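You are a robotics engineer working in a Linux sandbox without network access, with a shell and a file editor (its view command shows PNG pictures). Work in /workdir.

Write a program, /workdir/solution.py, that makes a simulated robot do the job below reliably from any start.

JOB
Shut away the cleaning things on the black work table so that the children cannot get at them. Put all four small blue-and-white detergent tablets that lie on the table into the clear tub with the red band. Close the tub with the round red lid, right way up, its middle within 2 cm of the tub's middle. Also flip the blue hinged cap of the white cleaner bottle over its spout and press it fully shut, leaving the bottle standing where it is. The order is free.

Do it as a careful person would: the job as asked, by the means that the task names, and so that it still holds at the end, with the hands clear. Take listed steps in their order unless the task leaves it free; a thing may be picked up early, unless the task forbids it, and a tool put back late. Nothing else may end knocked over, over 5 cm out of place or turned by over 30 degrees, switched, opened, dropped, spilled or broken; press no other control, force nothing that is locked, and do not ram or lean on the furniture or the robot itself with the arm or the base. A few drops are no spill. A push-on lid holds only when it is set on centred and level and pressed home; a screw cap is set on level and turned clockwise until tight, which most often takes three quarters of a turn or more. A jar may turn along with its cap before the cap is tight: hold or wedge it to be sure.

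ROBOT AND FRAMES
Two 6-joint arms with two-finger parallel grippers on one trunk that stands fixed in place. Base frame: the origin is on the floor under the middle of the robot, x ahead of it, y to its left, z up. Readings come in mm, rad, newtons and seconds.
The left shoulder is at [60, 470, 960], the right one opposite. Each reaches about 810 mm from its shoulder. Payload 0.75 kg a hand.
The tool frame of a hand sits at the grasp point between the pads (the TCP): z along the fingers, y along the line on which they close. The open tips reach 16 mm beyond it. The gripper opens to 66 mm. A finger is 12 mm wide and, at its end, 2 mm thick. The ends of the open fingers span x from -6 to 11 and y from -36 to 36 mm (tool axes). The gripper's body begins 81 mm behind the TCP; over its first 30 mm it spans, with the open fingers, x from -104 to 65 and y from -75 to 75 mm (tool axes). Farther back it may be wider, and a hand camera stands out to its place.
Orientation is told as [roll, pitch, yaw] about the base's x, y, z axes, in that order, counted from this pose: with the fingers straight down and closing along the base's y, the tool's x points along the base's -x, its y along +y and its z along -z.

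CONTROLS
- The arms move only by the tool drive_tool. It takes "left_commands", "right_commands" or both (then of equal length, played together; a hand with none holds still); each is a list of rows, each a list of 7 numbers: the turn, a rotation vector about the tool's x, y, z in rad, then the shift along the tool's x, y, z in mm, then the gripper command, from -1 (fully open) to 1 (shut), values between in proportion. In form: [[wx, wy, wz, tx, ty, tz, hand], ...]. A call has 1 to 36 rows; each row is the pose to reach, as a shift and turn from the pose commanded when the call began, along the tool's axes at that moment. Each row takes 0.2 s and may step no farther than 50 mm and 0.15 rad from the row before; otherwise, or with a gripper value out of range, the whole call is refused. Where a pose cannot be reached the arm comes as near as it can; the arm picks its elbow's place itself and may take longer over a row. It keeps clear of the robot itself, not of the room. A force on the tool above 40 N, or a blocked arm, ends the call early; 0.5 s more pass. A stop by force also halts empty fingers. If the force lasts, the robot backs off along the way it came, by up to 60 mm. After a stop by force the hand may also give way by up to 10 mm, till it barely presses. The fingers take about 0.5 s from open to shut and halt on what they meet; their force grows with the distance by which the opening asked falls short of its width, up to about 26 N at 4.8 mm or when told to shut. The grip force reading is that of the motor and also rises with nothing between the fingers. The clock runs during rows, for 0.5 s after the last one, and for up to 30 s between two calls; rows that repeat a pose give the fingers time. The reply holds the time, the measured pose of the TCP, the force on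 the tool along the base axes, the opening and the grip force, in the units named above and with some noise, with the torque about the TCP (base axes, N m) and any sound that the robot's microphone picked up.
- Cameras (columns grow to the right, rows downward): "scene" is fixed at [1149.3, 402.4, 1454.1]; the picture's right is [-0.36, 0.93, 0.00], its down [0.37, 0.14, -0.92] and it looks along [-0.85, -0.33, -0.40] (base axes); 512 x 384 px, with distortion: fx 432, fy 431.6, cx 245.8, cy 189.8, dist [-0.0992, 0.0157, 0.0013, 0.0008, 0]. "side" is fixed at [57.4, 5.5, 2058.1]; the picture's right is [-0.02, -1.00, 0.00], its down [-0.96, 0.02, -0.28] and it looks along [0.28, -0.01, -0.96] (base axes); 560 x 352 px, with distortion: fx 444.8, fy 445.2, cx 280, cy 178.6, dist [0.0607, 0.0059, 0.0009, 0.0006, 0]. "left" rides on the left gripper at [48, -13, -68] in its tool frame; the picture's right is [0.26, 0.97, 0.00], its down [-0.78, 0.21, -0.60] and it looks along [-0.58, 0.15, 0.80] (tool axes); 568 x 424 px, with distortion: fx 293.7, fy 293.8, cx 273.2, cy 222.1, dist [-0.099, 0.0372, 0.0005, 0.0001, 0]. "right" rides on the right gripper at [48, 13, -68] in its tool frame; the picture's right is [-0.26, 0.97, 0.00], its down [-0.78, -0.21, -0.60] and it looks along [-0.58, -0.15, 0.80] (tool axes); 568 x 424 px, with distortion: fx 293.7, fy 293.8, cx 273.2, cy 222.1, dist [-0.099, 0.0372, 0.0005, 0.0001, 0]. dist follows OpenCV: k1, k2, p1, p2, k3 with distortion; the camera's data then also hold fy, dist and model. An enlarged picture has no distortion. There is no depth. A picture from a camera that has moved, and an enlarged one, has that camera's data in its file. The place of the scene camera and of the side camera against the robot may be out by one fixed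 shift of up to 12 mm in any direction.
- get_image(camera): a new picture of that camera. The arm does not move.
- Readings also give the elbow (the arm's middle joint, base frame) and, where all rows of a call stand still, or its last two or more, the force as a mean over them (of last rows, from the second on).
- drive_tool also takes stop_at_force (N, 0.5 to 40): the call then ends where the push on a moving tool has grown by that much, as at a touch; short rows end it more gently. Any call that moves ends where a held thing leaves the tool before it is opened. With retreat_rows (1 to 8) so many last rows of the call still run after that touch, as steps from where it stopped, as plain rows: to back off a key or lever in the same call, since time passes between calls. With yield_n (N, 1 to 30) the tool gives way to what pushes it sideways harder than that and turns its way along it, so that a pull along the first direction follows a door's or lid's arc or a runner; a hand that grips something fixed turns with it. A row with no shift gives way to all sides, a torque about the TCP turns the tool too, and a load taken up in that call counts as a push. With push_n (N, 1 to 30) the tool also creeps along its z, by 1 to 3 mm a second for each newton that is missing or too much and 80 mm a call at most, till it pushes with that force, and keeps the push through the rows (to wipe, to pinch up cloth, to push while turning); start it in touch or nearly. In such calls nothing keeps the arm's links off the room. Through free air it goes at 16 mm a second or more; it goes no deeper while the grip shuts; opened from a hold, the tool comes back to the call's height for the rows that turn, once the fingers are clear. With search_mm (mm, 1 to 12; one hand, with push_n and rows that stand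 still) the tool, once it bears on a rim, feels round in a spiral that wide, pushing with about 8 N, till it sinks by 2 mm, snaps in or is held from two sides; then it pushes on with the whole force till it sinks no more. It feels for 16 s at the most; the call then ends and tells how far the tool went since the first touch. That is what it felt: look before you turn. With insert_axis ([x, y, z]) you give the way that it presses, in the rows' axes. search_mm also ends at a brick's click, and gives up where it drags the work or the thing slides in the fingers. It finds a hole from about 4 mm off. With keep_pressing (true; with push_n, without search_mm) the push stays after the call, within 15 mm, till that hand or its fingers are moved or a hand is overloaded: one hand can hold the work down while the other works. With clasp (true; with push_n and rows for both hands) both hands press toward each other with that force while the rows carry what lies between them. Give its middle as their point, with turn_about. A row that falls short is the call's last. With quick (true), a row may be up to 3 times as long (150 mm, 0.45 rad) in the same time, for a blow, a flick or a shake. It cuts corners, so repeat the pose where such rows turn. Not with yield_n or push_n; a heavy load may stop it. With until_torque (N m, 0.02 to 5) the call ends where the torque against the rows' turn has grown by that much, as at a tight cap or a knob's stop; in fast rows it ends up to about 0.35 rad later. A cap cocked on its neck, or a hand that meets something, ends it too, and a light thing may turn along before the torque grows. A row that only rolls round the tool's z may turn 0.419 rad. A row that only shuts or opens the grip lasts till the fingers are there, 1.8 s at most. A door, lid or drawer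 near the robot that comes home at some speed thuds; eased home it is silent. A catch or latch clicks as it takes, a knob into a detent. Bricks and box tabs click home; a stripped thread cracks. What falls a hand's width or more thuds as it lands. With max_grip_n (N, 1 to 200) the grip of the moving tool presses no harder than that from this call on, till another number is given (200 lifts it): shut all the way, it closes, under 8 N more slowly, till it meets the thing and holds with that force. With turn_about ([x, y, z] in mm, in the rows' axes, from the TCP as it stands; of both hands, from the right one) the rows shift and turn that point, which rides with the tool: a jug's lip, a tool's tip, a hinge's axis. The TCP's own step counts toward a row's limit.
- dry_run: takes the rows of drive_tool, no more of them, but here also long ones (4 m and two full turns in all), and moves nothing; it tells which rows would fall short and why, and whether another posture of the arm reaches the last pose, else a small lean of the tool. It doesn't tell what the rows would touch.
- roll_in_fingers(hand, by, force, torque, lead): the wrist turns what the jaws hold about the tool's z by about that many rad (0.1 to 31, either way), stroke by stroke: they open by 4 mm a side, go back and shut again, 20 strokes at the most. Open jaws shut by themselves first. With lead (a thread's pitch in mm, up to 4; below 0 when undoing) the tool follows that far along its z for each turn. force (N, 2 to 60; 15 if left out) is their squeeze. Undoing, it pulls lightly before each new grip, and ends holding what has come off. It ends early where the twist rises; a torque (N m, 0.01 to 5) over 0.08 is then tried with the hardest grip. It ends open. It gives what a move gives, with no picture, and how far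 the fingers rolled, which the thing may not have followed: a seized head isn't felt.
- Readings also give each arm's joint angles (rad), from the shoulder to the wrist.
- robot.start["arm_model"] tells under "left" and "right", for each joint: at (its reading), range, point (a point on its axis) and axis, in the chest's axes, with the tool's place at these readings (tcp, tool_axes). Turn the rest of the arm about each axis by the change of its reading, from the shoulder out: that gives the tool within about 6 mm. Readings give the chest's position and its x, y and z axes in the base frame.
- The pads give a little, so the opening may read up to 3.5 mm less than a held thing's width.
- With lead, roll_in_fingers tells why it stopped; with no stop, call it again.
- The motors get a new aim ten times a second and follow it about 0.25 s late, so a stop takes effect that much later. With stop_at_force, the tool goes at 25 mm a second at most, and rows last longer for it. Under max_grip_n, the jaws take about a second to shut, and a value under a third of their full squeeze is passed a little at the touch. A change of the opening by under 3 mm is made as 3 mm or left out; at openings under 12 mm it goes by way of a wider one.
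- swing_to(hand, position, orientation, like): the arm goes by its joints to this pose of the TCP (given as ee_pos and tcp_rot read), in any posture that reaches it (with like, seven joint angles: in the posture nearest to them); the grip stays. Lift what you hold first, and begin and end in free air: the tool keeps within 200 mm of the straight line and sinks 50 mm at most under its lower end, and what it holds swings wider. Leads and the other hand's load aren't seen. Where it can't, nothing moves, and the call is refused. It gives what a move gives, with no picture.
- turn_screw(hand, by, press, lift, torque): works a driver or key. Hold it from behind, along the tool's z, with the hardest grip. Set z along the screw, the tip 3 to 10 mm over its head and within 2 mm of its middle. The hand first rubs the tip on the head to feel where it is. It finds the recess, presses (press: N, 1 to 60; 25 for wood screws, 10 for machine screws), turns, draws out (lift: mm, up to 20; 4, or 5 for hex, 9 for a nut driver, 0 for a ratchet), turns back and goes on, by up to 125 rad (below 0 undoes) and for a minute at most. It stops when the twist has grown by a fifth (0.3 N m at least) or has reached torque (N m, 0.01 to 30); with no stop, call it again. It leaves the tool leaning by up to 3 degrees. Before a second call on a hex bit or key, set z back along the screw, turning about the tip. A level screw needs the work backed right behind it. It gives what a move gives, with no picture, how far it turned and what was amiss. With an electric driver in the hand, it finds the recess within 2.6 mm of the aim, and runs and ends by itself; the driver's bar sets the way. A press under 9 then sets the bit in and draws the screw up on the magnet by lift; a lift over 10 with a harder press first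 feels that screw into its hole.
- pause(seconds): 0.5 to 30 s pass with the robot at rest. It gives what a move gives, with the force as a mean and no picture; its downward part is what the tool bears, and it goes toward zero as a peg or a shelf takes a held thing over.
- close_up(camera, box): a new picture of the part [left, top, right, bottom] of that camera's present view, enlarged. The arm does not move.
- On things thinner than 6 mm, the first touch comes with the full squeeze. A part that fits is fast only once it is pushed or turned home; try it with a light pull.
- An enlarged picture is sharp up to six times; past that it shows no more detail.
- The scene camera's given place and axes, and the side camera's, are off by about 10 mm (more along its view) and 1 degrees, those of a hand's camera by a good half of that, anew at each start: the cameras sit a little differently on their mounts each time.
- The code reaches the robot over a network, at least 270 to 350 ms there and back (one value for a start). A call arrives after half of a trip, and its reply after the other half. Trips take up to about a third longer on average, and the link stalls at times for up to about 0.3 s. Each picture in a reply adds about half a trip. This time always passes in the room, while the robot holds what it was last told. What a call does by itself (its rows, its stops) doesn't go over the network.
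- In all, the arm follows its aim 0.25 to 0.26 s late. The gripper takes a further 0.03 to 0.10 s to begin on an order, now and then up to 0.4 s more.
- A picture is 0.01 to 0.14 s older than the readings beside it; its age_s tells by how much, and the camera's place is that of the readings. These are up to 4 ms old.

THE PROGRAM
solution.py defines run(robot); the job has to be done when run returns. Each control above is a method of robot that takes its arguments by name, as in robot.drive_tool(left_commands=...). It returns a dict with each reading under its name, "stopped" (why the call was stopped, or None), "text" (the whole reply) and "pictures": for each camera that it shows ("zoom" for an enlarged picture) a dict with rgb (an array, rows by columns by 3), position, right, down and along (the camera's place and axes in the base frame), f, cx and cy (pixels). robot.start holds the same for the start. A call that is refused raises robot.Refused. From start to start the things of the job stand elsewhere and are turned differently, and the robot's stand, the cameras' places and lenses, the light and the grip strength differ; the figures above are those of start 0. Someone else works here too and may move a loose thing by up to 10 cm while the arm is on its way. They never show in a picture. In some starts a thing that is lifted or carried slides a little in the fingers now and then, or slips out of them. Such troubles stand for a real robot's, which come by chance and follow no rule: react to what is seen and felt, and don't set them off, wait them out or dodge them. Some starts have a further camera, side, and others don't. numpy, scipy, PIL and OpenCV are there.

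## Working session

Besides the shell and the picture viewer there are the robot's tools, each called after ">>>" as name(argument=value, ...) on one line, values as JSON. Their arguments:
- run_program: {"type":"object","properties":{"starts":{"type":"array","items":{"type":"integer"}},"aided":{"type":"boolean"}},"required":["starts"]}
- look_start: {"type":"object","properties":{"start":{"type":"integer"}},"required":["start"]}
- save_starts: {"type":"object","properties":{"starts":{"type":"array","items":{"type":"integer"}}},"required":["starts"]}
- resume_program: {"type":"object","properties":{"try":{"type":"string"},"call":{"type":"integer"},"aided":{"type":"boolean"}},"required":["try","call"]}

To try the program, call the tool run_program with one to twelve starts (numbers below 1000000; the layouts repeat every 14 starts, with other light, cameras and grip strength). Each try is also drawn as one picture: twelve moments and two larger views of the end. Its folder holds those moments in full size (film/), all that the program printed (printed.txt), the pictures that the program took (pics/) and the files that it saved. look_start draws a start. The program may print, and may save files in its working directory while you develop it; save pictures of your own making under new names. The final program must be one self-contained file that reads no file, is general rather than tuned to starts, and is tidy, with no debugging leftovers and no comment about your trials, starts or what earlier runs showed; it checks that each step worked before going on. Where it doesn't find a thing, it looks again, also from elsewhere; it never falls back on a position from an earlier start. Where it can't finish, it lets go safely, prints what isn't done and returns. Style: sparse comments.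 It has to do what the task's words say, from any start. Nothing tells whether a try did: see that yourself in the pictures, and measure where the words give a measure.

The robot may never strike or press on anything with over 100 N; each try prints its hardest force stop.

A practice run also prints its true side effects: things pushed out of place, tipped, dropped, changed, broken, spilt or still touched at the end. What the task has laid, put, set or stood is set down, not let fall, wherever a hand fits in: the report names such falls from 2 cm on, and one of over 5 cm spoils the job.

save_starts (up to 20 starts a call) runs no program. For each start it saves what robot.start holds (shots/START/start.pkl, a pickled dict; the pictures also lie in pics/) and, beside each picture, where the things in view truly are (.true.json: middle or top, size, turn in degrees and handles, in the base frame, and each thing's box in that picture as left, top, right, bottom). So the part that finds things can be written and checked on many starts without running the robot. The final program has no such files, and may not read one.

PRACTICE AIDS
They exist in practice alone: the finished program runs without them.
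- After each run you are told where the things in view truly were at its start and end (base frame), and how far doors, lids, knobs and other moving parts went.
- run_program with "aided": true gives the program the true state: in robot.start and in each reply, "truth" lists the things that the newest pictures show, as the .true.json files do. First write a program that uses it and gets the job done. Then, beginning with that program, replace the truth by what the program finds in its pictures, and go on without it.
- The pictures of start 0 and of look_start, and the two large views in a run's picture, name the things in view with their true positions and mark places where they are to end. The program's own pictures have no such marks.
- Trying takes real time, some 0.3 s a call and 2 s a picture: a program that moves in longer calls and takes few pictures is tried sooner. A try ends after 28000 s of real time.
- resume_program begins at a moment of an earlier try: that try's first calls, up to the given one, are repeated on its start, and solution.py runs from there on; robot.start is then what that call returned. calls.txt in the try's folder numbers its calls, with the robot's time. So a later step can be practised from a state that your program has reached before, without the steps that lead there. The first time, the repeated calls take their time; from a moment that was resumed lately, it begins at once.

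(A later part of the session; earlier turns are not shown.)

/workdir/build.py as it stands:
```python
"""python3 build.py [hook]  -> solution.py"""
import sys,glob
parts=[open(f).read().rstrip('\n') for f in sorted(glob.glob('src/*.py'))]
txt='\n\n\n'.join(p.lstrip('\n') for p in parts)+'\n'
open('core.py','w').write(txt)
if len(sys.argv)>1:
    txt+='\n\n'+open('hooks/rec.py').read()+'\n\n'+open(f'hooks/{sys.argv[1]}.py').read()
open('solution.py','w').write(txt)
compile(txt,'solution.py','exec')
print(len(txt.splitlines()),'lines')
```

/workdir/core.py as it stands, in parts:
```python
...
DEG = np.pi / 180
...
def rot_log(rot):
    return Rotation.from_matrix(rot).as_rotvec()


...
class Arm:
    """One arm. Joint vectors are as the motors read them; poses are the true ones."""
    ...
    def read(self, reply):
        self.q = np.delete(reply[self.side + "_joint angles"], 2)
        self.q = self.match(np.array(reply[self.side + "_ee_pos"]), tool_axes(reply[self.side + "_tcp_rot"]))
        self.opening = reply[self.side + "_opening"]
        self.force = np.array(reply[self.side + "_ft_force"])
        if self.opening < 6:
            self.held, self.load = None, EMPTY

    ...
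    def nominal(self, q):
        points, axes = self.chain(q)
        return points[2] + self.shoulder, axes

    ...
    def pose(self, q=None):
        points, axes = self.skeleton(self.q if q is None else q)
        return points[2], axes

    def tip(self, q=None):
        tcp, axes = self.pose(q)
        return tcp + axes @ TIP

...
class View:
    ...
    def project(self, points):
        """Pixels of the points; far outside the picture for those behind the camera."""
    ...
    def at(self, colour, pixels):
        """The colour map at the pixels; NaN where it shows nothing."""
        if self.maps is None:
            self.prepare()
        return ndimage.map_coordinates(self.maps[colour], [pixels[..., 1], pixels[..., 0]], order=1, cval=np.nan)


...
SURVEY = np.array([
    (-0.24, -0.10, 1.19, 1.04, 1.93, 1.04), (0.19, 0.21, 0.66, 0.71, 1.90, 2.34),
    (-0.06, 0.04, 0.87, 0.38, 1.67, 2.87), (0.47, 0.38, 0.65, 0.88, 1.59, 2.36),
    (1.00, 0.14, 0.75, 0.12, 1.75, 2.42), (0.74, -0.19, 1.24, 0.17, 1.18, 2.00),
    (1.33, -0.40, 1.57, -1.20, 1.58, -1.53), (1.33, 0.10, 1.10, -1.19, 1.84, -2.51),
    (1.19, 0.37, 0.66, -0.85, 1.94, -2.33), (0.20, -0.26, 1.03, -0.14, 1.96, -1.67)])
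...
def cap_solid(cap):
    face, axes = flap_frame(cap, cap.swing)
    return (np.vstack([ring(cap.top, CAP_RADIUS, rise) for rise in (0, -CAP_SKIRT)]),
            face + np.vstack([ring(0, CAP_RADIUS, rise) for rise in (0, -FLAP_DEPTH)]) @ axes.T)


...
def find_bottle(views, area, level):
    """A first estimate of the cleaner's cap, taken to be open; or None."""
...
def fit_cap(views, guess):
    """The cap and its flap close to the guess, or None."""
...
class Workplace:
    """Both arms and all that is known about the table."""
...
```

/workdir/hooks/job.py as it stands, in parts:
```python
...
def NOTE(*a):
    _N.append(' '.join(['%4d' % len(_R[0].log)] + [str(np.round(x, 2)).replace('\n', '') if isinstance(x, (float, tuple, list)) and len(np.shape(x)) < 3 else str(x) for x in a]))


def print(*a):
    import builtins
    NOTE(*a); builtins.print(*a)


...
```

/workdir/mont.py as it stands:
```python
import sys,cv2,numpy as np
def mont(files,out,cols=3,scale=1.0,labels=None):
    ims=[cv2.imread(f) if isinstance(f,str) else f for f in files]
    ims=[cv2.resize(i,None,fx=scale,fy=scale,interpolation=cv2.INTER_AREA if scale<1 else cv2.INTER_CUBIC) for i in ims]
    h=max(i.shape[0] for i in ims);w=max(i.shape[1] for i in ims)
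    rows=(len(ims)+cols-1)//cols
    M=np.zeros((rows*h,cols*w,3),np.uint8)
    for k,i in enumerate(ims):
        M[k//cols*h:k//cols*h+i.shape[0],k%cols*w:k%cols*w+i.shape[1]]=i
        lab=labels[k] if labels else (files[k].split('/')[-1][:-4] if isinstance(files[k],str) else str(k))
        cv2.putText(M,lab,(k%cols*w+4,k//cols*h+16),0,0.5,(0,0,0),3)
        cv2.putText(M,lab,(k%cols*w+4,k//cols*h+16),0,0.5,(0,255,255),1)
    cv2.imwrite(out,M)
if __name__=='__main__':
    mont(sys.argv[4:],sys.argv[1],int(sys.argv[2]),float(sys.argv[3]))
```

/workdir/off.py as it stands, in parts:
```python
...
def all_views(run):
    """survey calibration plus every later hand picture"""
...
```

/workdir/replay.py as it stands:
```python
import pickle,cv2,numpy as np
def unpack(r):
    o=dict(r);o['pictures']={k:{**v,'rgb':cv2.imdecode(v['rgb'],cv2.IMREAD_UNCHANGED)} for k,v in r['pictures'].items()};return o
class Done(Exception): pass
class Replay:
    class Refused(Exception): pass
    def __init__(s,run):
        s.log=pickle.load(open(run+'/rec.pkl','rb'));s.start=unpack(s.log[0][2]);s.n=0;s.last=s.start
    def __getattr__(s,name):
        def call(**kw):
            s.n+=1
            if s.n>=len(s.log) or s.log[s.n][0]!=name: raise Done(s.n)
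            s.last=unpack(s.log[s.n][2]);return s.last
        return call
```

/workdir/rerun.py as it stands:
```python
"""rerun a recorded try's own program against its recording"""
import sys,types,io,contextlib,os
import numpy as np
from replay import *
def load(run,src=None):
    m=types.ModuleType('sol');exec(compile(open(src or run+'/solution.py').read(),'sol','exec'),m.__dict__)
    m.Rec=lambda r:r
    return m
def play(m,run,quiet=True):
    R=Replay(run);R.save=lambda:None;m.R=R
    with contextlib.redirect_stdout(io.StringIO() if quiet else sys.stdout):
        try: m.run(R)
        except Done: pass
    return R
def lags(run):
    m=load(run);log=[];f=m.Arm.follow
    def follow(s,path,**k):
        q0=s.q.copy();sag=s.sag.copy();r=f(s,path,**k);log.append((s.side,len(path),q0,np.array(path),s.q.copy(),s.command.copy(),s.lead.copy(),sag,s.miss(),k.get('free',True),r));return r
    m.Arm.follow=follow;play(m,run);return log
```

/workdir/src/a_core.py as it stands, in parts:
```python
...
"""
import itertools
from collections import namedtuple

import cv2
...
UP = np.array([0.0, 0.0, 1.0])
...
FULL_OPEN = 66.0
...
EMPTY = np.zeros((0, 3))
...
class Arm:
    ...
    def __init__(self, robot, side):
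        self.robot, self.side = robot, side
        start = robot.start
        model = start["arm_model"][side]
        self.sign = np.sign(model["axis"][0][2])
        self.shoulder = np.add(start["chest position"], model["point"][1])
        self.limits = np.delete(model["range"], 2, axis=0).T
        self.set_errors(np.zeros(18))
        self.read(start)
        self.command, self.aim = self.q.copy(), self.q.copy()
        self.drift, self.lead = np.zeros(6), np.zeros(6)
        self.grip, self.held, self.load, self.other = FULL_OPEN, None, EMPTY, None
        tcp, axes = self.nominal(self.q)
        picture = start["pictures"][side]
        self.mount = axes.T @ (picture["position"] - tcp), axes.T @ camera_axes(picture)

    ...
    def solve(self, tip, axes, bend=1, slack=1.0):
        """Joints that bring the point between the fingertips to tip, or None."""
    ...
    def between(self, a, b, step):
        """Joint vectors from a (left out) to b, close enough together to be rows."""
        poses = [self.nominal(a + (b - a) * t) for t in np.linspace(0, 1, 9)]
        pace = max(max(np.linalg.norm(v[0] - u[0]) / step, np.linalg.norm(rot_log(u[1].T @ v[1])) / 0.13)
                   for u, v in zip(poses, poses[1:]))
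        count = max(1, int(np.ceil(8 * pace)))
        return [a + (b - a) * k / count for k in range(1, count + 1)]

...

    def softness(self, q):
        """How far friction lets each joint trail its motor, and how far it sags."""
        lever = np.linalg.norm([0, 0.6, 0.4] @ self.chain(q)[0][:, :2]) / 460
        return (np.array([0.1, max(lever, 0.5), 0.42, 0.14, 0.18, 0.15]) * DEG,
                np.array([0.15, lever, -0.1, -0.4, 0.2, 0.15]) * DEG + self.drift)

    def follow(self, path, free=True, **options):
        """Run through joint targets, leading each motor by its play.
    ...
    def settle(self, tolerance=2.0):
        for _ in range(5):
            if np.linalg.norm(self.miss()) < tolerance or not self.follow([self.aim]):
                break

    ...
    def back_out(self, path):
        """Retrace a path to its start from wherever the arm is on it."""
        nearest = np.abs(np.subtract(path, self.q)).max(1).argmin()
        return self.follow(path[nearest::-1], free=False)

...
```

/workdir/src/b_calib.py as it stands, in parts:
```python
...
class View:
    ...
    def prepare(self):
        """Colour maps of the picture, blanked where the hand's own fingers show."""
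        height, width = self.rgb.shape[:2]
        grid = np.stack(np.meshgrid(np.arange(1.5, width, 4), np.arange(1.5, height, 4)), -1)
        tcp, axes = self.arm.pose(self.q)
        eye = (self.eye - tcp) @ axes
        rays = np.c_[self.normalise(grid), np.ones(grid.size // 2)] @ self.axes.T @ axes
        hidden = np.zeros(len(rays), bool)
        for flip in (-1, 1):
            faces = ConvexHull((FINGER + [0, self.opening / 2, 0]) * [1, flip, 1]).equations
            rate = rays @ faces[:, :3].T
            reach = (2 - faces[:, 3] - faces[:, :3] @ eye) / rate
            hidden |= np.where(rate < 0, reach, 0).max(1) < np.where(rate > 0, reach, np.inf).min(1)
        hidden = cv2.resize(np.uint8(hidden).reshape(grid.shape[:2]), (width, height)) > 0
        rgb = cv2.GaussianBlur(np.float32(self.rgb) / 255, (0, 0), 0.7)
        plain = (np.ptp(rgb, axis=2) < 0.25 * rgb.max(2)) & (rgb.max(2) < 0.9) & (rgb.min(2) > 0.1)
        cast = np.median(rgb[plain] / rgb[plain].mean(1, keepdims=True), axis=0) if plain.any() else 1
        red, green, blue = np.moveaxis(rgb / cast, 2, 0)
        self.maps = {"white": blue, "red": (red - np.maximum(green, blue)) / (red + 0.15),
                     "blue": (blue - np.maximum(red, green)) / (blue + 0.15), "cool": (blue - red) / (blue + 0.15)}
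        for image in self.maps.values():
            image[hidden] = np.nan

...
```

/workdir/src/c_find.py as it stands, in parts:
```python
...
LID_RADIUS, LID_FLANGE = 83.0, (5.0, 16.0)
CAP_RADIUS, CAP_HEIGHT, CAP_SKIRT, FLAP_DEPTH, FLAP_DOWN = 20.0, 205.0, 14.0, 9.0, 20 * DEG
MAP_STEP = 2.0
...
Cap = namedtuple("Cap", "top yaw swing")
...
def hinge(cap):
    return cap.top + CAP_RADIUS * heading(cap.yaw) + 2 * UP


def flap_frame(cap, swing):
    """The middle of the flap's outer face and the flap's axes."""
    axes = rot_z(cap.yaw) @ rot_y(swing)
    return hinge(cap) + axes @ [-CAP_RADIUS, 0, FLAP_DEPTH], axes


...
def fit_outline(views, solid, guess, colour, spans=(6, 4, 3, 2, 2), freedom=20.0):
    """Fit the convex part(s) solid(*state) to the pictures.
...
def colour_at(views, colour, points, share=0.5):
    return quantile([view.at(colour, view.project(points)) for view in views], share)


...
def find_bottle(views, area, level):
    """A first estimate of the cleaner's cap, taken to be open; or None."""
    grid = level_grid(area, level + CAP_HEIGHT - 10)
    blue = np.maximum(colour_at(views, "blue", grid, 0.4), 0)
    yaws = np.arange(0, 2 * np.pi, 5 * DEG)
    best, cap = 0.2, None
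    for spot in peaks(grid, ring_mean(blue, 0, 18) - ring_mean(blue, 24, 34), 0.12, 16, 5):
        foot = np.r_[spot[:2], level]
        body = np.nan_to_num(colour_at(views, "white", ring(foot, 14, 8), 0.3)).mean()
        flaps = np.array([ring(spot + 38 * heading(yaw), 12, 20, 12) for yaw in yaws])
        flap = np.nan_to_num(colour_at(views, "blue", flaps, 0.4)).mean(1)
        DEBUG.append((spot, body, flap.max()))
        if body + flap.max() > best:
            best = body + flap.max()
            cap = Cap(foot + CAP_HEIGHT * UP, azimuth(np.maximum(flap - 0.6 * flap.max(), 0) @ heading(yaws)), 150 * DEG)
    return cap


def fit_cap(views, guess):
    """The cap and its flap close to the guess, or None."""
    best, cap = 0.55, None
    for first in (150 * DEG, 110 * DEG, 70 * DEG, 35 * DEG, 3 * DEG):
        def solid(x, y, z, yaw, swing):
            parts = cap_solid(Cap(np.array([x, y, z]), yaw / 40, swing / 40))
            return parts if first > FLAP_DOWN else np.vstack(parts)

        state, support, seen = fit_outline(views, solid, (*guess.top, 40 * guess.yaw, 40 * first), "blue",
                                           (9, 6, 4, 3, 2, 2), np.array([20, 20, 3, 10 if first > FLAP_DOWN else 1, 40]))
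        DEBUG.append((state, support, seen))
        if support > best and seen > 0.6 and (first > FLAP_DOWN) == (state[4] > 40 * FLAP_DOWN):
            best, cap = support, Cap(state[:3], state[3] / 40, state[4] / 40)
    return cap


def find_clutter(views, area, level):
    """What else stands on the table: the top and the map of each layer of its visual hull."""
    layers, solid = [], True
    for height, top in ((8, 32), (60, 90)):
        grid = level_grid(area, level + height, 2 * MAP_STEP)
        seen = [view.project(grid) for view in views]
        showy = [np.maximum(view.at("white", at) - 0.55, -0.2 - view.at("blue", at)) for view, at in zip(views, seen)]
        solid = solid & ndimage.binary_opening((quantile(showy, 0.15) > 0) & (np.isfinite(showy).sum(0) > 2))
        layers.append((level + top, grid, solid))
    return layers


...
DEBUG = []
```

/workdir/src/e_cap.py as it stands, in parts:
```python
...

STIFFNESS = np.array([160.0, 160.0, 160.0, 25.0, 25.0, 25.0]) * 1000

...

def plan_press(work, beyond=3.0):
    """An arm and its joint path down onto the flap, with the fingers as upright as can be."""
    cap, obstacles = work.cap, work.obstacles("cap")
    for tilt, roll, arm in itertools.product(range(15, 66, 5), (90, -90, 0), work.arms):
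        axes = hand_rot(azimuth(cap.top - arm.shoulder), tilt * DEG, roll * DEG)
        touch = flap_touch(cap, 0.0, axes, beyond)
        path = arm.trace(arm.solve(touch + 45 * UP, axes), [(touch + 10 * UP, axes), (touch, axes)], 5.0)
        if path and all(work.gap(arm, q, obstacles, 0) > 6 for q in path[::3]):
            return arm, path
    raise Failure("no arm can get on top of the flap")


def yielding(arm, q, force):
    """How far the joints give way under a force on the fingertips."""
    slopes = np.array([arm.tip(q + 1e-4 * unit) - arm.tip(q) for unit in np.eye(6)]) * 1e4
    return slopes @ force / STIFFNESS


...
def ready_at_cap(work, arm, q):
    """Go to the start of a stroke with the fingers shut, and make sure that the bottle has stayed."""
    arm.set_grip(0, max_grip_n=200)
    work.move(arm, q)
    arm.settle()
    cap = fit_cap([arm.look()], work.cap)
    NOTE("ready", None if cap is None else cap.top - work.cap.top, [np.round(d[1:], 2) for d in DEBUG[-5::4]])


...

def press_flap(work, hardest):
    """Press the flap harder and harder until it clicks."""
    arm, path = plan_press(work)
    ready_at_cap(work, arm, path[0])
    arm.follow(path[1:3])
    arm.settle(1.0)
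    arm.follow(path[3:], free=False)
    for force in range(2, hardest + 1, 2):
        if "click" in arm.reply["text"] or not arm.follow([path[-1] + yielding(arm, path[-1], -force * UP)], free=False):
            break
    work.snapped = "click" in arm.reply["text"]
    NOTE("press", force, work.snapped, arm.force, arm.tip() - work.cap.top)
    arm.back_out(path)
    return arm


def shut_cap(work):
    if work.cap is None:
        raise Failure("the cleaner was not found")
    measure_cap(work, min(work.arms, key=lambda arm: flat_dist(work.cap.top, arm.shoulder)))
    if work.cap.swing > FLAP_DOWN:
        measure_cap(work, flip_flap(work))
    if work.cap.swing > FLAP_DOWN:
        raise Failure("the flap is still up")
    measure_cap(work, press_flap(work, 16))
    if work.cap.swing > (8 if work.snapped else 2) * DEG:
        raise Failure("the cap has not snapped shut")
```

```bash
cd /workdir && cat > t.py <<'E'
from rerun import *
np.set_printoptions(linewidth=200,suppress=True,precision=2)
import pickle
rows=[]
for run in ('runs/019_start22','runs/019_start24'):
    m=load(run);f=m.Arm.send;m.NOTE=lambda *a:None
    def send(s,c,*a,**k):
        r=f(s,c,*a,**k)
        J=np.array([np.r_[s.nominal(s.q+1e-4*u)[0]-s.nominal(s.q)[0], 1000*m.rot_log(s.nominal(s.q+1e-4*u)[1]@s.nominal(s.q)[1].T)] for u in np.eye(6)])*10
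        tau=-J@np.r_[s.force,s.reply[s.side+'_ft_torque']]
        rows.append((run[-2:],m.R.n,s.side,r,s.grip,s.q.copy(),s.command-s.q,tau,s.tip(),s.force.copy(),s.pose()[1][:,2]));return r
    m.Arm.send=send;play(m,run)
pickle.dump(rows,open('rows.pkl','wb'))
for st in('22','24'):
  for side in('left','right'):
    R=[r for r in rows if r[0]==st and r[2]==side and r[3] and r[5][2]>0.9]
    e=np.array([r[6] for r in R]);t=np.array([r[7] for r in R])
    print(st,side,len(R),[ '%.0f(r%.2f)'%(np.polyfit(e[:,i],t[:,i],1)[0],np.corrcoef(e[:,i],t[:,i])[0,1]) for i in range(6)])
for r in rows:
    if r[0]=='22' and 208<=r[1]<=223: print(r[1],r[3],'q',r[5]/np.pi*180,'e',r[6]/np.pi*180,'tau',r[7],'tip',r[8],r[9])
print(r[10])
E
python3 t.py
```

```text
22 left 85 ['-52(r-0.22)', '8(r0.08)', '122(r0.46)', '1(r0.01)', '28(r0.07)', '2(r0.38)']
22 right 128 ['-23(r-0.18)', '120(r0.61)', '263(r0.78)', '-7(r-0.13)', '101(r0.32)', '1(r0.36)']
24 left 99 ['-21(r-0.24)', '0(r0.00)', '119(r0.43)', '-5(r-0.11)', '53(r0.17)', '1(r0.22)']
24 right 90 ['15(r0.08)', '35(r0.30)', '252(r0.73)', '10(r0.13)', '8(r0.02)', '3(r0.38)']
208 True q [43.2 23.8 39.1 -0.2 75.6 89.9] e [ 0.1 -2.   0.9  0.2 -0.7 -0. ] tau [0.8 3.6 8.3 0.3 7.2 0. ] tip [ 485.9  -72.8 1177. ] [25.  21.7 20.8]
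209 True q [43.2 23.7 39.6 -0.3 75.3 90.1] e [ 0.1 -2.   0.8  0.5 -0.7 -0.1] tau [-0.   3.6  8.2  0.   7.2  0. ] tip [ 485.7  -72.5 1176.1] [24.  22.5 20.5]
210 True q [43.2 23.3 40.   0.4 74.7 89.8] e [-0.1 -1.9  0.5  0.1 -0.1 -0.1] tau [-0.5  3.4  8.1 -0.1  7.  -0. ] tip [ 484.5  -70.9 1178. ] [23.  23.1 20.2]
211 True q [43.1 23.1 40.   0.  74.9 90. ] e [-0.1 -1.5 -0.4 -0.   0.3  0.1] tau [ 0.1 -5.4 -4.6 -0.  -2.   0. ] tip [ 484.7  -73.3 1179.7] [ -3.6  -3.8 -12.3]
212 True q [43.2 23.1 39.9  0.3 75.1 89.8] e [ 0.1 -0.1 -0.4 -0.   0.3 -0.1] tau [-0.4 -4.3 -6.1 -0.1 -4.3 -0. ] tip [ 483.4  -72.8 1180.6] [-13.6 -11.6 -15.7]
213 True q [43.3 23.3 39.3 -0.2 75.4 89.9] e [-0.   0.3  0.1  0.2 -0.  -0. ] tau [ 0.9 -4.5 -8.1  0.2 -6.6  0. ] tip [ 483.6  -72.6 1181.5] [-19.8 -20.9 -20.7]
214 True q [43.3 18.9 54.3  0.  65.3 90. ] e [-0.1 -1.6  0.3  0.2 -0.3 -0.3] tau [0.4 1.8 7.4 0.1 5.9 0. ] tip [ 482.8  -72.8 1141.5] [22.2 19.8 14.3]
215 True q [43.3 19.  54.3  0.1 65.5 89.9] e [-0.1  0.4  0.7  0.1  0.5 -0.2] tau [-0.1  1.9  1.5  0.   0.8  0.1] tip [ 482.5  -73.2 1140.3] [-0.5 -0.2  2.2]
216 True q [43.3 18.9 54.5  0.1 65.4 89.9] e [-0.1  1.4  0.8  0.1  1.2 -0.3] tau [-0.6  5.7  4.5 -0.2  2.  -0. ] tip [ 482.2  -73.4 1140.2] [-0.2  1.3  9.1]
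217 True q [43.4 18.6 54.7  0.  65.8 89.9] e [-0.1  2.1  0.8  0.1  1.5 -0.3] tau [ 0.1  8.8  7.4  0.   3.2 -0. ] tip [ 480.2  -74.7 1140.3] [ 2.5  2.2 15.5]
218 True q [43.4 18.6 54.6 -0.  66.1 90.1] e [-0.2  2.5  1.3  0.2  1.8 -0.4] tau [ 0.1 11.9 11.9 -0.1  5.9 -0. ] tip [ 479.5  -75.1 1140.3] [10.4  9.6 25. ]
219 True q [43.6 18.5 54.5 -0.1 66.8 90.1] e [-0.3  3.   1.7  0.2  1.7 -0.5] tau [-0.2 10.8  7.4 -0.2  2.4 -0.1] tip [ 477.   -75.4 1140.1] [-2.6 -2.2 16.4]
220 True q [43.6 18.4 54.5  0.  67.2 90. ] e [-0.3  3.5  1.9  0.1  1.9 -0.4] tau [-0.6 14.  10.1 -0.3  3.5 -0.1] tip [ 475.7  -76.4 1139.9] [-1.9 -0.2 22.6]
221 False q [43.6 18.3 54.5  0.1 67.4 90. ] e [0. 0. 0. 0. 0. 0.] tau [-0.6  1.3  1.7 -0.1  0.7  0. ] tip [ 475.   -76.4 1140.8] [2.  3.5 4.5]
222 True q [43.  24.1 35.6  0.3 77.7 89.8] e [-0.1  1.  -1.   0.1  0.5  0.1] tau [ 0.  -5.  -8.2 -0.  -6.8  0. ] tip [ 483.1  -75.  1193.2] [-20.9 -19.8 -22.2]
223 True q [ 57.1   6.6  64.2 -27.5  71.1  23.6] e [-0.  -0.9 -0.3  0.2 -0.  -0.4] tau [-1.4  1.6  6.7  0.7  4.9 -0. ] tip [ 411.  -105.8 1191.6] [13.  18.6 15.7]
[ 0. -0. -1.]
```

```bash
cd /workdir && python3 build.py job >/dev/null; cat > t.py <<'E'
from off import *
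from mont import mont
ims=[]
for run,ns in(('runs/019_start22',(59,61,76,78)),('runs/019_start24',(58,60,132,134))):
    arms,views,z,pts,truth=all_views(run)
    cap=find_bottle(views[:20],Workplace.AREA,z)
    vs=[v for v in views if v.n in ns]
    for pair in(vs[:2],vs[2:]):
        c=fit_cap(pair,cap);print(c)
        for v in pair:
            p=v.project(c.top);x,y=p.astype(int);K=3
            im=cv2.resize(np.pad(v.rgb,((80,80),(80,80),(0,0)))[y+25:y+135,x+25:x+135,::-1],None,fx=K,fy=K,interpolation=cv2.INTER_CUBIC)
            for s in cap_solid(c):
                h=cv2.convexHull(np.int32((v.project(s)-[x-55,y-55]+.5)*K));cv2.polylines(im,[h],True,(0,255,255),1)
            ims.append(im)
mont(ims,'v/a.png',4,1.0)
E
python3 t.py
```

```text
cal time 4.8
Cap(top=array([ 487.25,  -72.65, 1129.77]), yaw=np.float64(-0.04641718511965791), swing=np.float64(0.2277660288667874))
Cap(top=array([ 487.54,  -71.87, 1129.09]), yaw=np.float64(-0.0467310288910515), swing=np.float64(0.1744098405690597))
cal time 4.7
Cap(top=array([ 494.52,  -66.94, 1137.13]), yaw=np.float64(-0.04379921558579693), swing=np.float64(0.381749844001813))
Cap(top=array([ 494.83,  -67.66, 1137.18]), yaw=np.float64(-0.05106469419983452), swing=np.float64(-0.03508778025922249))
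```

View /workdir/v/a.png

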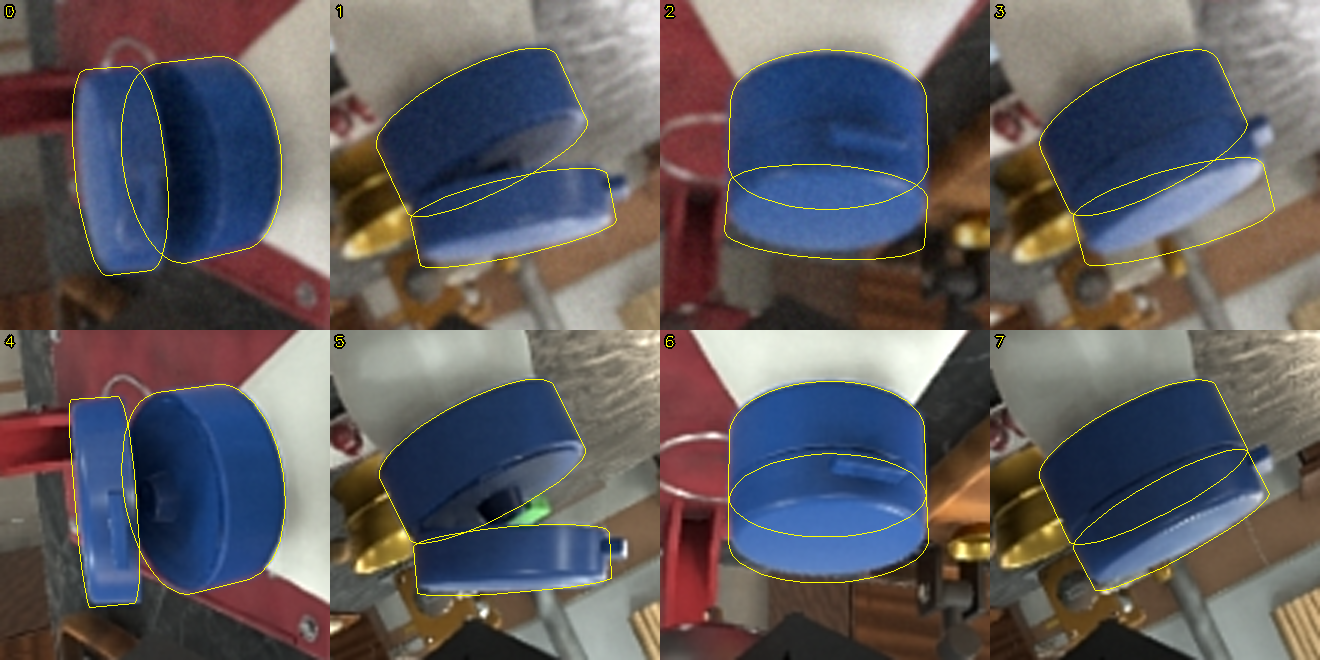

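```bash
cd /workdir && python3 - <<'E'
p='/workdir/src/c_find.py';s=open(p).read()
s=s.replace("return hinge(cap) + axes @ [-CAP_RADIUS, 0, FLAP_DEPTH], axes","return hinge(cap) + axes @ [-CAP_RADIUS, 0, FLAP_DEPTH - 1.7], axes")
s=s.replace("FLAP_DOWN = 20.0, 205.0, 14.0, 9.0, 20 * DEG","FLAP_DOWN = 20.0, 205.0, 14.0, 9.0, 45 * DEG")
a=s.index('def fit_cap(');b=s.index('def find_clutter(')
s=s[:a]+'''def fit_cap(views, guess):
    """The cap and its flap close to the guess, or None."""
    best, cap = 0.55, None
    for first in (150, 110, 70, 35, 15, 0):
        def solid(x, y, z, yaw, swing):
            parts = cap_solid(Cap(np.array([x, y, z]), yaw / 40, swing / 40))
            return parts if first > 20 else np.vstack(parts)

        state, support, seen = fit_outline(views, solid, (*guess.top, 40 * guess.yaw, 40 * first * DEG), "blue",
                                           (9, 6, 4, 3, 2, 2), np.array([20, 20, 3, 10 if first > 45 else 0.3, 40]))
        DEBUG.append((state, support, seen))
        if support > best and seen > 0.6:
            best, cap = support, Cap(state[:3], state[3] / 40, state[4] / 40)
    return cap


'''+s[b:]
open(p,'w').write(s)
E
python3 build.py job >/dev/null; cat > t.py <<'E'
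from off import *
import glob
for run in sorted(glob.glob('runs/019*')):
    arms,views,z,pts,truth=all_views(run)
    cap=find_bottle(views[:20],Workplace.AREA,z)
    vs=[v for v in views[20:] if abs(np.linalg.norm(v.eye-cap.top)-180)<25 and v.arm.side=='right' and np.abs(v.q-SURVEY).max(1).min()>.1]
    for a,b in zip(vs,vs[1:]):
        if b.n-a.n>3 or (a.n>200): continue
        c=fit_cap([a,b],cap);t=[t['now'] for t in b.truth if 'flip' in t['name']]
        print(run[-2:],a.n,t,c and (c.top-[0,0,z]).round(1),c and round(c.swing/DEG,1),' '.join('%.0f:%.2f'%(d[0][4]/40/DEG,d[1]) for d in DEBUG[-6:]))
        cap=c or cap
E
python3 t.py | grep -v cal
```

```text
19 46 [150.0] [440.8 -70.3 204.6] 150.3 150:0.83 117:0.51 78:0.50 35:0.48 6:0.65 6:0.65
19 58 [17.7] [440.7 -70.2 204.8] 21.5 146:0.45 84:0.48 81:0.48 21:0.56 21:0.83 21:0.83
19 75 [-0.0] [441.4 -70.  204.6] 9.6 130:0.65 128:0.64 71:0.68 61:0.67 10:0.89 10:0.89
20 46 [150.0] [490.5 -30.7 205.2] 149.9 150:0.87 146:0.71 73:0.57 38:0.54 4:0.63 -28:0.73
20 58 [23.6] [491.  -29.9 205.1] 24.9 165:0.48 73:0.50 72:0.50 25:0.67 25:0.86 25:0.86
20 108 [23.6] [491.1 -30.5 204.7] 25.2 156:0.47 120:0.44 66:0.39 25:0.65 25:0.82 25:0.82
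20 157 [23.6] [491.4 -30.2 204.2] 25.7 154:0.50 117:0.45 70:0.42 25:0.65 26:0.82 -5:0.60
20 170 [-0.0] [491.6 -30.6 205.2] 1.2 117:0.53 115:0.50 88:0.49 42:0.40 1:0.97 1:0.97
22 46 [150.0] [487.5 -72.4 205.2] 151.3 151:0.74 119:0.48 67:0.50 34:0.49 -1:0.68 -2:0.68
22 59 [16.0] [487.4 -72.8 205.5] 16.5 154:0.40 77:0.43 54:0.43 25:0.51 17:0.90 16:0.90
22 76 [-0.0] [487.5 -71.9 204.4] 12.4 135:0.43 60:0.46 52:0.49 52:0.49 12:0.82 12:0.82
22 126 [-0.0] [487.5 -72.1 204.6] 8.5 160:0.42 107:0.38 51:0.40 8:0.57 9:0.89 8:0.90
22 147 [-0.0] [487.5 -71.9 205. ] 13.1 152:0.44 110:0.46 56:0.49 55:0.47 13:0.82 13:0.82
22 197 [-0.0] [487.4 -72.7 204.8] 9.0 161:0.44 103:0.41 73:0.39 9:0.56 9:0.88 9:0.88
23 46 [150.0] [497.  -63.  205.1] 150.3 150:0.81 118:0.54 87:0.53 46:0.50 7:0.64 6:0.64
23 58 [24.8] [496.7 -63.7 205.4] 26.2 160:0.46 94:0.50 48:0.54 26:0.70 26:0.87 26:0.87
23 108 [24.8] [496.1 -63.1 205.1] 26.3 162:0.50 102:0.50 78:0.50 26:0.73 26:0.83 26:0.83
23 110 [24.8] [496.6 -62.9 205.1] 26.5 147:0.53 111:0.49 71:0.50 25:0.78 27:0.79 27:0.79
23 118 [20.0] [496.5 -63.5 205.5] 21.4 157:0.44 95:0.50 51:0.49 25:0.59 21:0.87 21:0.87
23 137 [-0.0] [495.8 -64.  204.8] 10.4 135:0.40 99:0.40 62:0.42 56:0.37 10:0.81 10:0.81
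24 46 [150.0] [494.3 -67.2 205.1] 150.7 151:0.81 115:0.57 72:0.53 43:0.49 3:0.68 3:0.68
24 58 [25.0] [494.4 -66.9 205.2] 26.5 155:0.52 97:0.55 55:0.56 26:0.75 27:0.88 -21:0.69
24 108 [25.0] [494.4 -67.  205. ] 26.4 151:0.53 108:0.52 82:0.52 26:0.80 26:0.82 26:0.82
24 110 [25.0] [494.8 -66.8 205.1] 26.4 151:0.50 112:0.47 81:0.45 24:0.76 26:0.81 3:0.60
24 118 [20.7] [494.4 -67.4 205.8] 20.7 159:0.49 81:0.50 51:0.53 20:0.68 21:0.83 21:0.83
24 132 [-0.0] [494.8 -67.7 205.2] 1.7 125:0.53 56:0.52 47:0.51 47:0.51 2:0.94 2:0.94
```

```bash
cd /workdir && cat > t.py <<'E'
from off import *
from mont import mont
ims=[]
for run,ns in(('runs/019_start22',(76,78)),('runs/019_start23',(137,139))):
    arms,views,z,pts,truth=all_views(run)
    cap=find_bottle(views[:20],Workplace.AREA,z)
    pair=[v for v in views if v.n in ns]
    c=fit_cap(pair,cap);print(c)
    for v in pair:
        p=v.project(c.top);x,y=p.astype(int);K=3
        v.at('blue',np.zeros((1,2)))
        for src in(v.rgb[:,:,::-1],cv2.applyColorMap(np.uint8(np.clip(np.nan_to_num(v.maps['blue'])*300+100,0,255)),cv2.COLORMAP_JET)):
            im=cv2.resize(np.pad(src,((80,80),(80,80),(0,0)))[y+25:y+135,x+25:x+135],None,fx=K,fy=K,interpolation=cv2.INTER_CUBIC)
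            h=cv2.convexHull(np.int32((v.project(np.vstack(cap_solid(c)))-[x-55,y-55]+.5)*K));cv2.polylines(im,[h],True,(255,255,255),1)
            ims.append(im)
mont(ims,'v/a.png',4,1.0)
E
python3 t.py
```

```text
Cap(top=array([ 487.54,  -71.89, 1129.13]), yaw=np.float64(-0.04686983451388628), swing=np.float64(0.21163121868690732))
Cap(top=array([ 495.8 ,  -63.99, 1133.5 ]), yaw=np.float64(-0.023199840034956693), swing=np.float64(0.18014221117380075))
```

View /workdir/v/a.png

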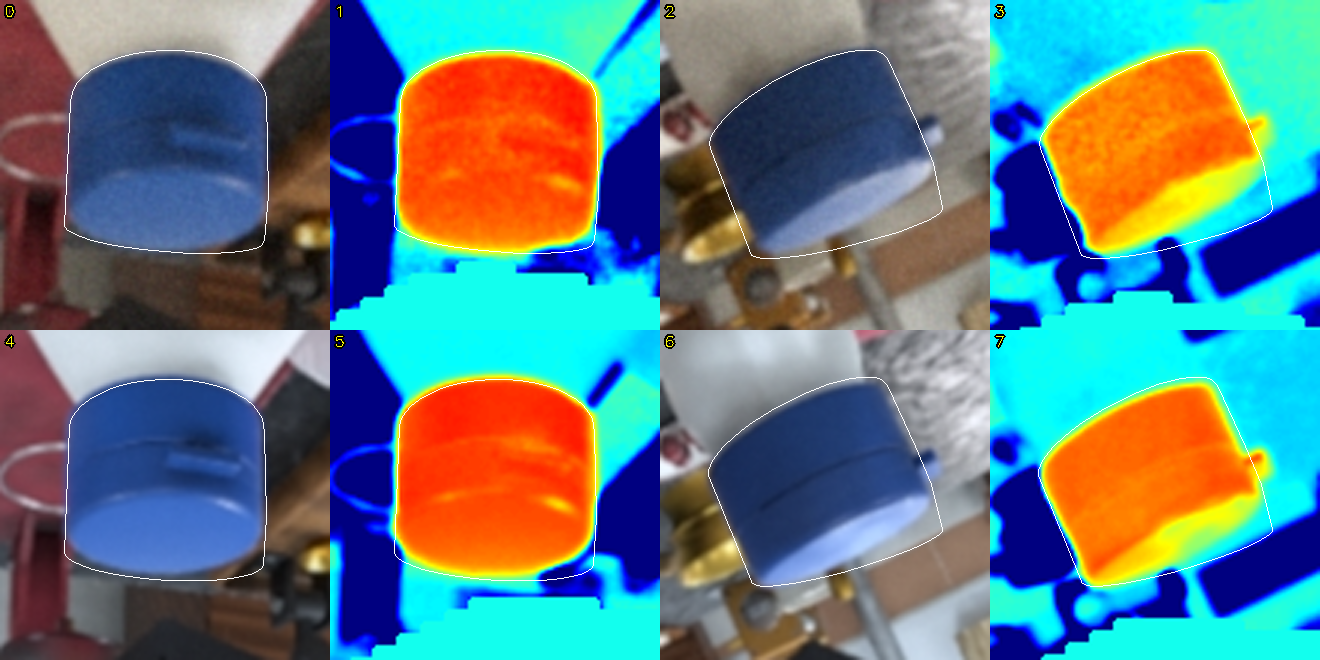

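```bash
cd /workdir && python3 - <<'E'
p='/workdir/src/b_calib.py';s=open(p).read()
a=s.index('        self.maps = {"white"');b=s.index('        for image in self.maps')
s=s[:a]+'''        blueness = (blue - np.maximum(red, green)) / (blue + 0.15)
        self.maps = {"white": blue, "red": (red - np.maximum(green, blue)) / (red + 0.15), "warm": -blueness,
                     "blue": np.maximum(blueness, 0), "cool": (blue - red) / (blue + 0.15)}
'''+s[b:]
open(p,'w').write(s)
p='/workdir/src/c_find.py';s=open(p).read()
s=s.replace('-0.2 - view.at("blue", at)','view.at("warm", at) - 0.2')
s=s.replace('blue = np.maximum(colour_at(views, "blue", grid, 0.4), 0)','blue = colour_at(views, "blue", grid, 0.4)')
s=s.replace("(150, 110, 70, 35, 15, 0)","(150, 110, 70, 35, 8)")
open(p,'w').write(s)

p='/workdir/src/a_core.py';s=open(p).read()
a=s.index('    def send(');b=s.index('    def softness(')
s=s[:a]+'''    def send(self, commands, rest=0, step=45.0, retries=3, **options):
        """Play joint commands as rows of drive_tool; returns whether all were run.

        The joints' friction alone can trip the force limit, so such a stop is followed by slow retries.
        """
        stops = [self.command, *np.clip(commands, self.limits[0] + 0.01, self.limits[1] - 0.01)]
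        commands = [q for a, b in zip(stops, stops[1:]) for q in self.between(a, b, step)] + stops[-1:] * rest
        for first in range(0, len(commands), 36):
            origin, frame = self.nominal(self.command)
            rows = []
            for q in commands[first:first + 36]:
                tcp, axes = self.nominal(q)
                row = [*rot_log(frame.T @ axes), *frame.T @ (tcp - origin), 1 - 2 * self.grip / FULL_OPEN]
                rows.append([float(v) for v in row])
            reply = self.reply = self.robot.drive_tool(**{self.side + "_commands": rows}, **options)
            self.read(reply)
            self.other.read(reply)
            self.clicks += "click" in reply["text"]
            if reply["stopped"] or "out of reach" in reply["text"]:
                self.command = self.q.copy()
                tripped = re.search(r"stopped in row (\\d+).*force on the tool passed", reply["text"])
                if tripped and retries:
                    return self.send(commands[first + int(tripped[1]) - 1:], 0, 10.0, retries - 1, **options)
                self.aim, self.drift, self.lead = self.q.copy(), np.zeros(6), np.zeros(6)
                return False
            self.command = q
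        return True

'''+s[b:]
s=s.replace("import itertools\n","import itertools\nimport re\n")
s=s.replace("self.grip, self.held, self.load, self.other = FULL_OPEN, None, EMPTY, None","self.grip, self.held, self.load, self.other, self.clicks = FULL_OPEN, None, EMPTY, None, 0")
open(p,'w').write(s)

p='/workdir/src/e_cap.py';s=open(p).read()
s=s.replace("25.0, 25.0, 25.0]","55.0, 55.0, 55.0]").replace("def plan_press(work, beyond=3.0)","def plan_press(work, beyond=7.0)")
a=s.index('def press_flap(');b=s.index('def shut_cap(')
s=s[:a]+'''def press_flap(work):
    """Press the flap harder and harder until it clicks, keeping the fingertips from wandering."""
    arm, path = plan_press(work)
    ready_at_cap(work, arm, path[0])
    clicks, touch, axes, wander = arm.clicks, arm.tip(path[-1]), arm.pose(path[-1])[1], np.zeros(3)
    arm.follow(path[1:3])
    arm.settle(1.0)
    arm.follow(path[3:], free=False)
    for force in (2, 4, 6, 8, 10, 13, 16, 20, 24):
        off = arm.tip() - touch
        NOTE("  press", force, off, arm.force, arm.clicks)
        wander += 0.6 * off * [1, 1, 0]
        q = arm.solve(touch - wander, axes, slack=0.2)
        if arm.clicks > clicks or np.linalg.norm(off) > 9 or q is None:
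            break
        if not arm.follow([q + yielding(arm, q, -force * UP)], free=False, retries=0):
            arm.follow([q], free=False, step=10.0)
    arm.back_out(path)
    work.snapped |= arm.clicks > clicks
    return arm


'''+s[b:]
s=s.replace("press_flap(work, 16)","press_flap(work)").replace("(8 if work.snapped else 2)","(12 if work.snapped else 2.5)")
s=s.replace("DEBUG[-5::4]","DEBUG[-5::4]")
open(p,'w').write(s)
E
python3 build.py job >/dev/null; cat > t.py <<'E'
from off import *
import glob
for run in sorted(glob.glob('runs/019*')):
    arms,views,z,pts,truth=all_views(run)
    cap=find_bottle(views[:20],Workplace.AREA,z);out=[]
    vs=[v for v in views[20:] if abs(np.linalg.norm(v.eye-cap.top)-180)<25 and v.arm.side=='right' and np.abs(v.q-SURVEY).max(1).min()>.1]
    for a,b in zip(vs,vs[1:]):
        if b.n-a.n>3 or (a.n>310): continue
        c=fit_cap([a,b],cap);t=[t['now'] for t in b.truth if 'flip' in t['name']]
        out.append('%.0f>%.1f(%.2f)'%(t[0],c.swing/DEG,max(d[1] for d in DEBUG[-5:])))
        cap=c or cap
    print(run[-2:],*out)
E
python3 t.py | grep -v cal
```

```text
19 150>151.0(0.85) 18>21.2(0.78) -0>0.4(0.94)
20 150>150.5(0.84) 24>24.2(0.82) 24>24.3(0.78) 24>24.8(0.79) -0>-0.4(0.97)
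21
22 150>150.4(0.70) 16>14.5(0.85) -0>-0.1(0.92) -0>0.0(0.94) -0>-0.1(0.93) -0>-0.2(0.93) -0>0.0(0.94) -0>-0.4(0.95) -0>-0.2(0.92)
23 150>150.6(0.89) 25>26.0(0.79) 25>25.5(0.81) 25>26.4(0.78) 20>19.4(0.84) -0>-0.7(0.79)
24 150>150.8(0.83) 25>24.7(0.81) 25>25.8(0.83) 25>25.5(0.79) 21>19.2(0.84) -0>-0.5(0.98)
```

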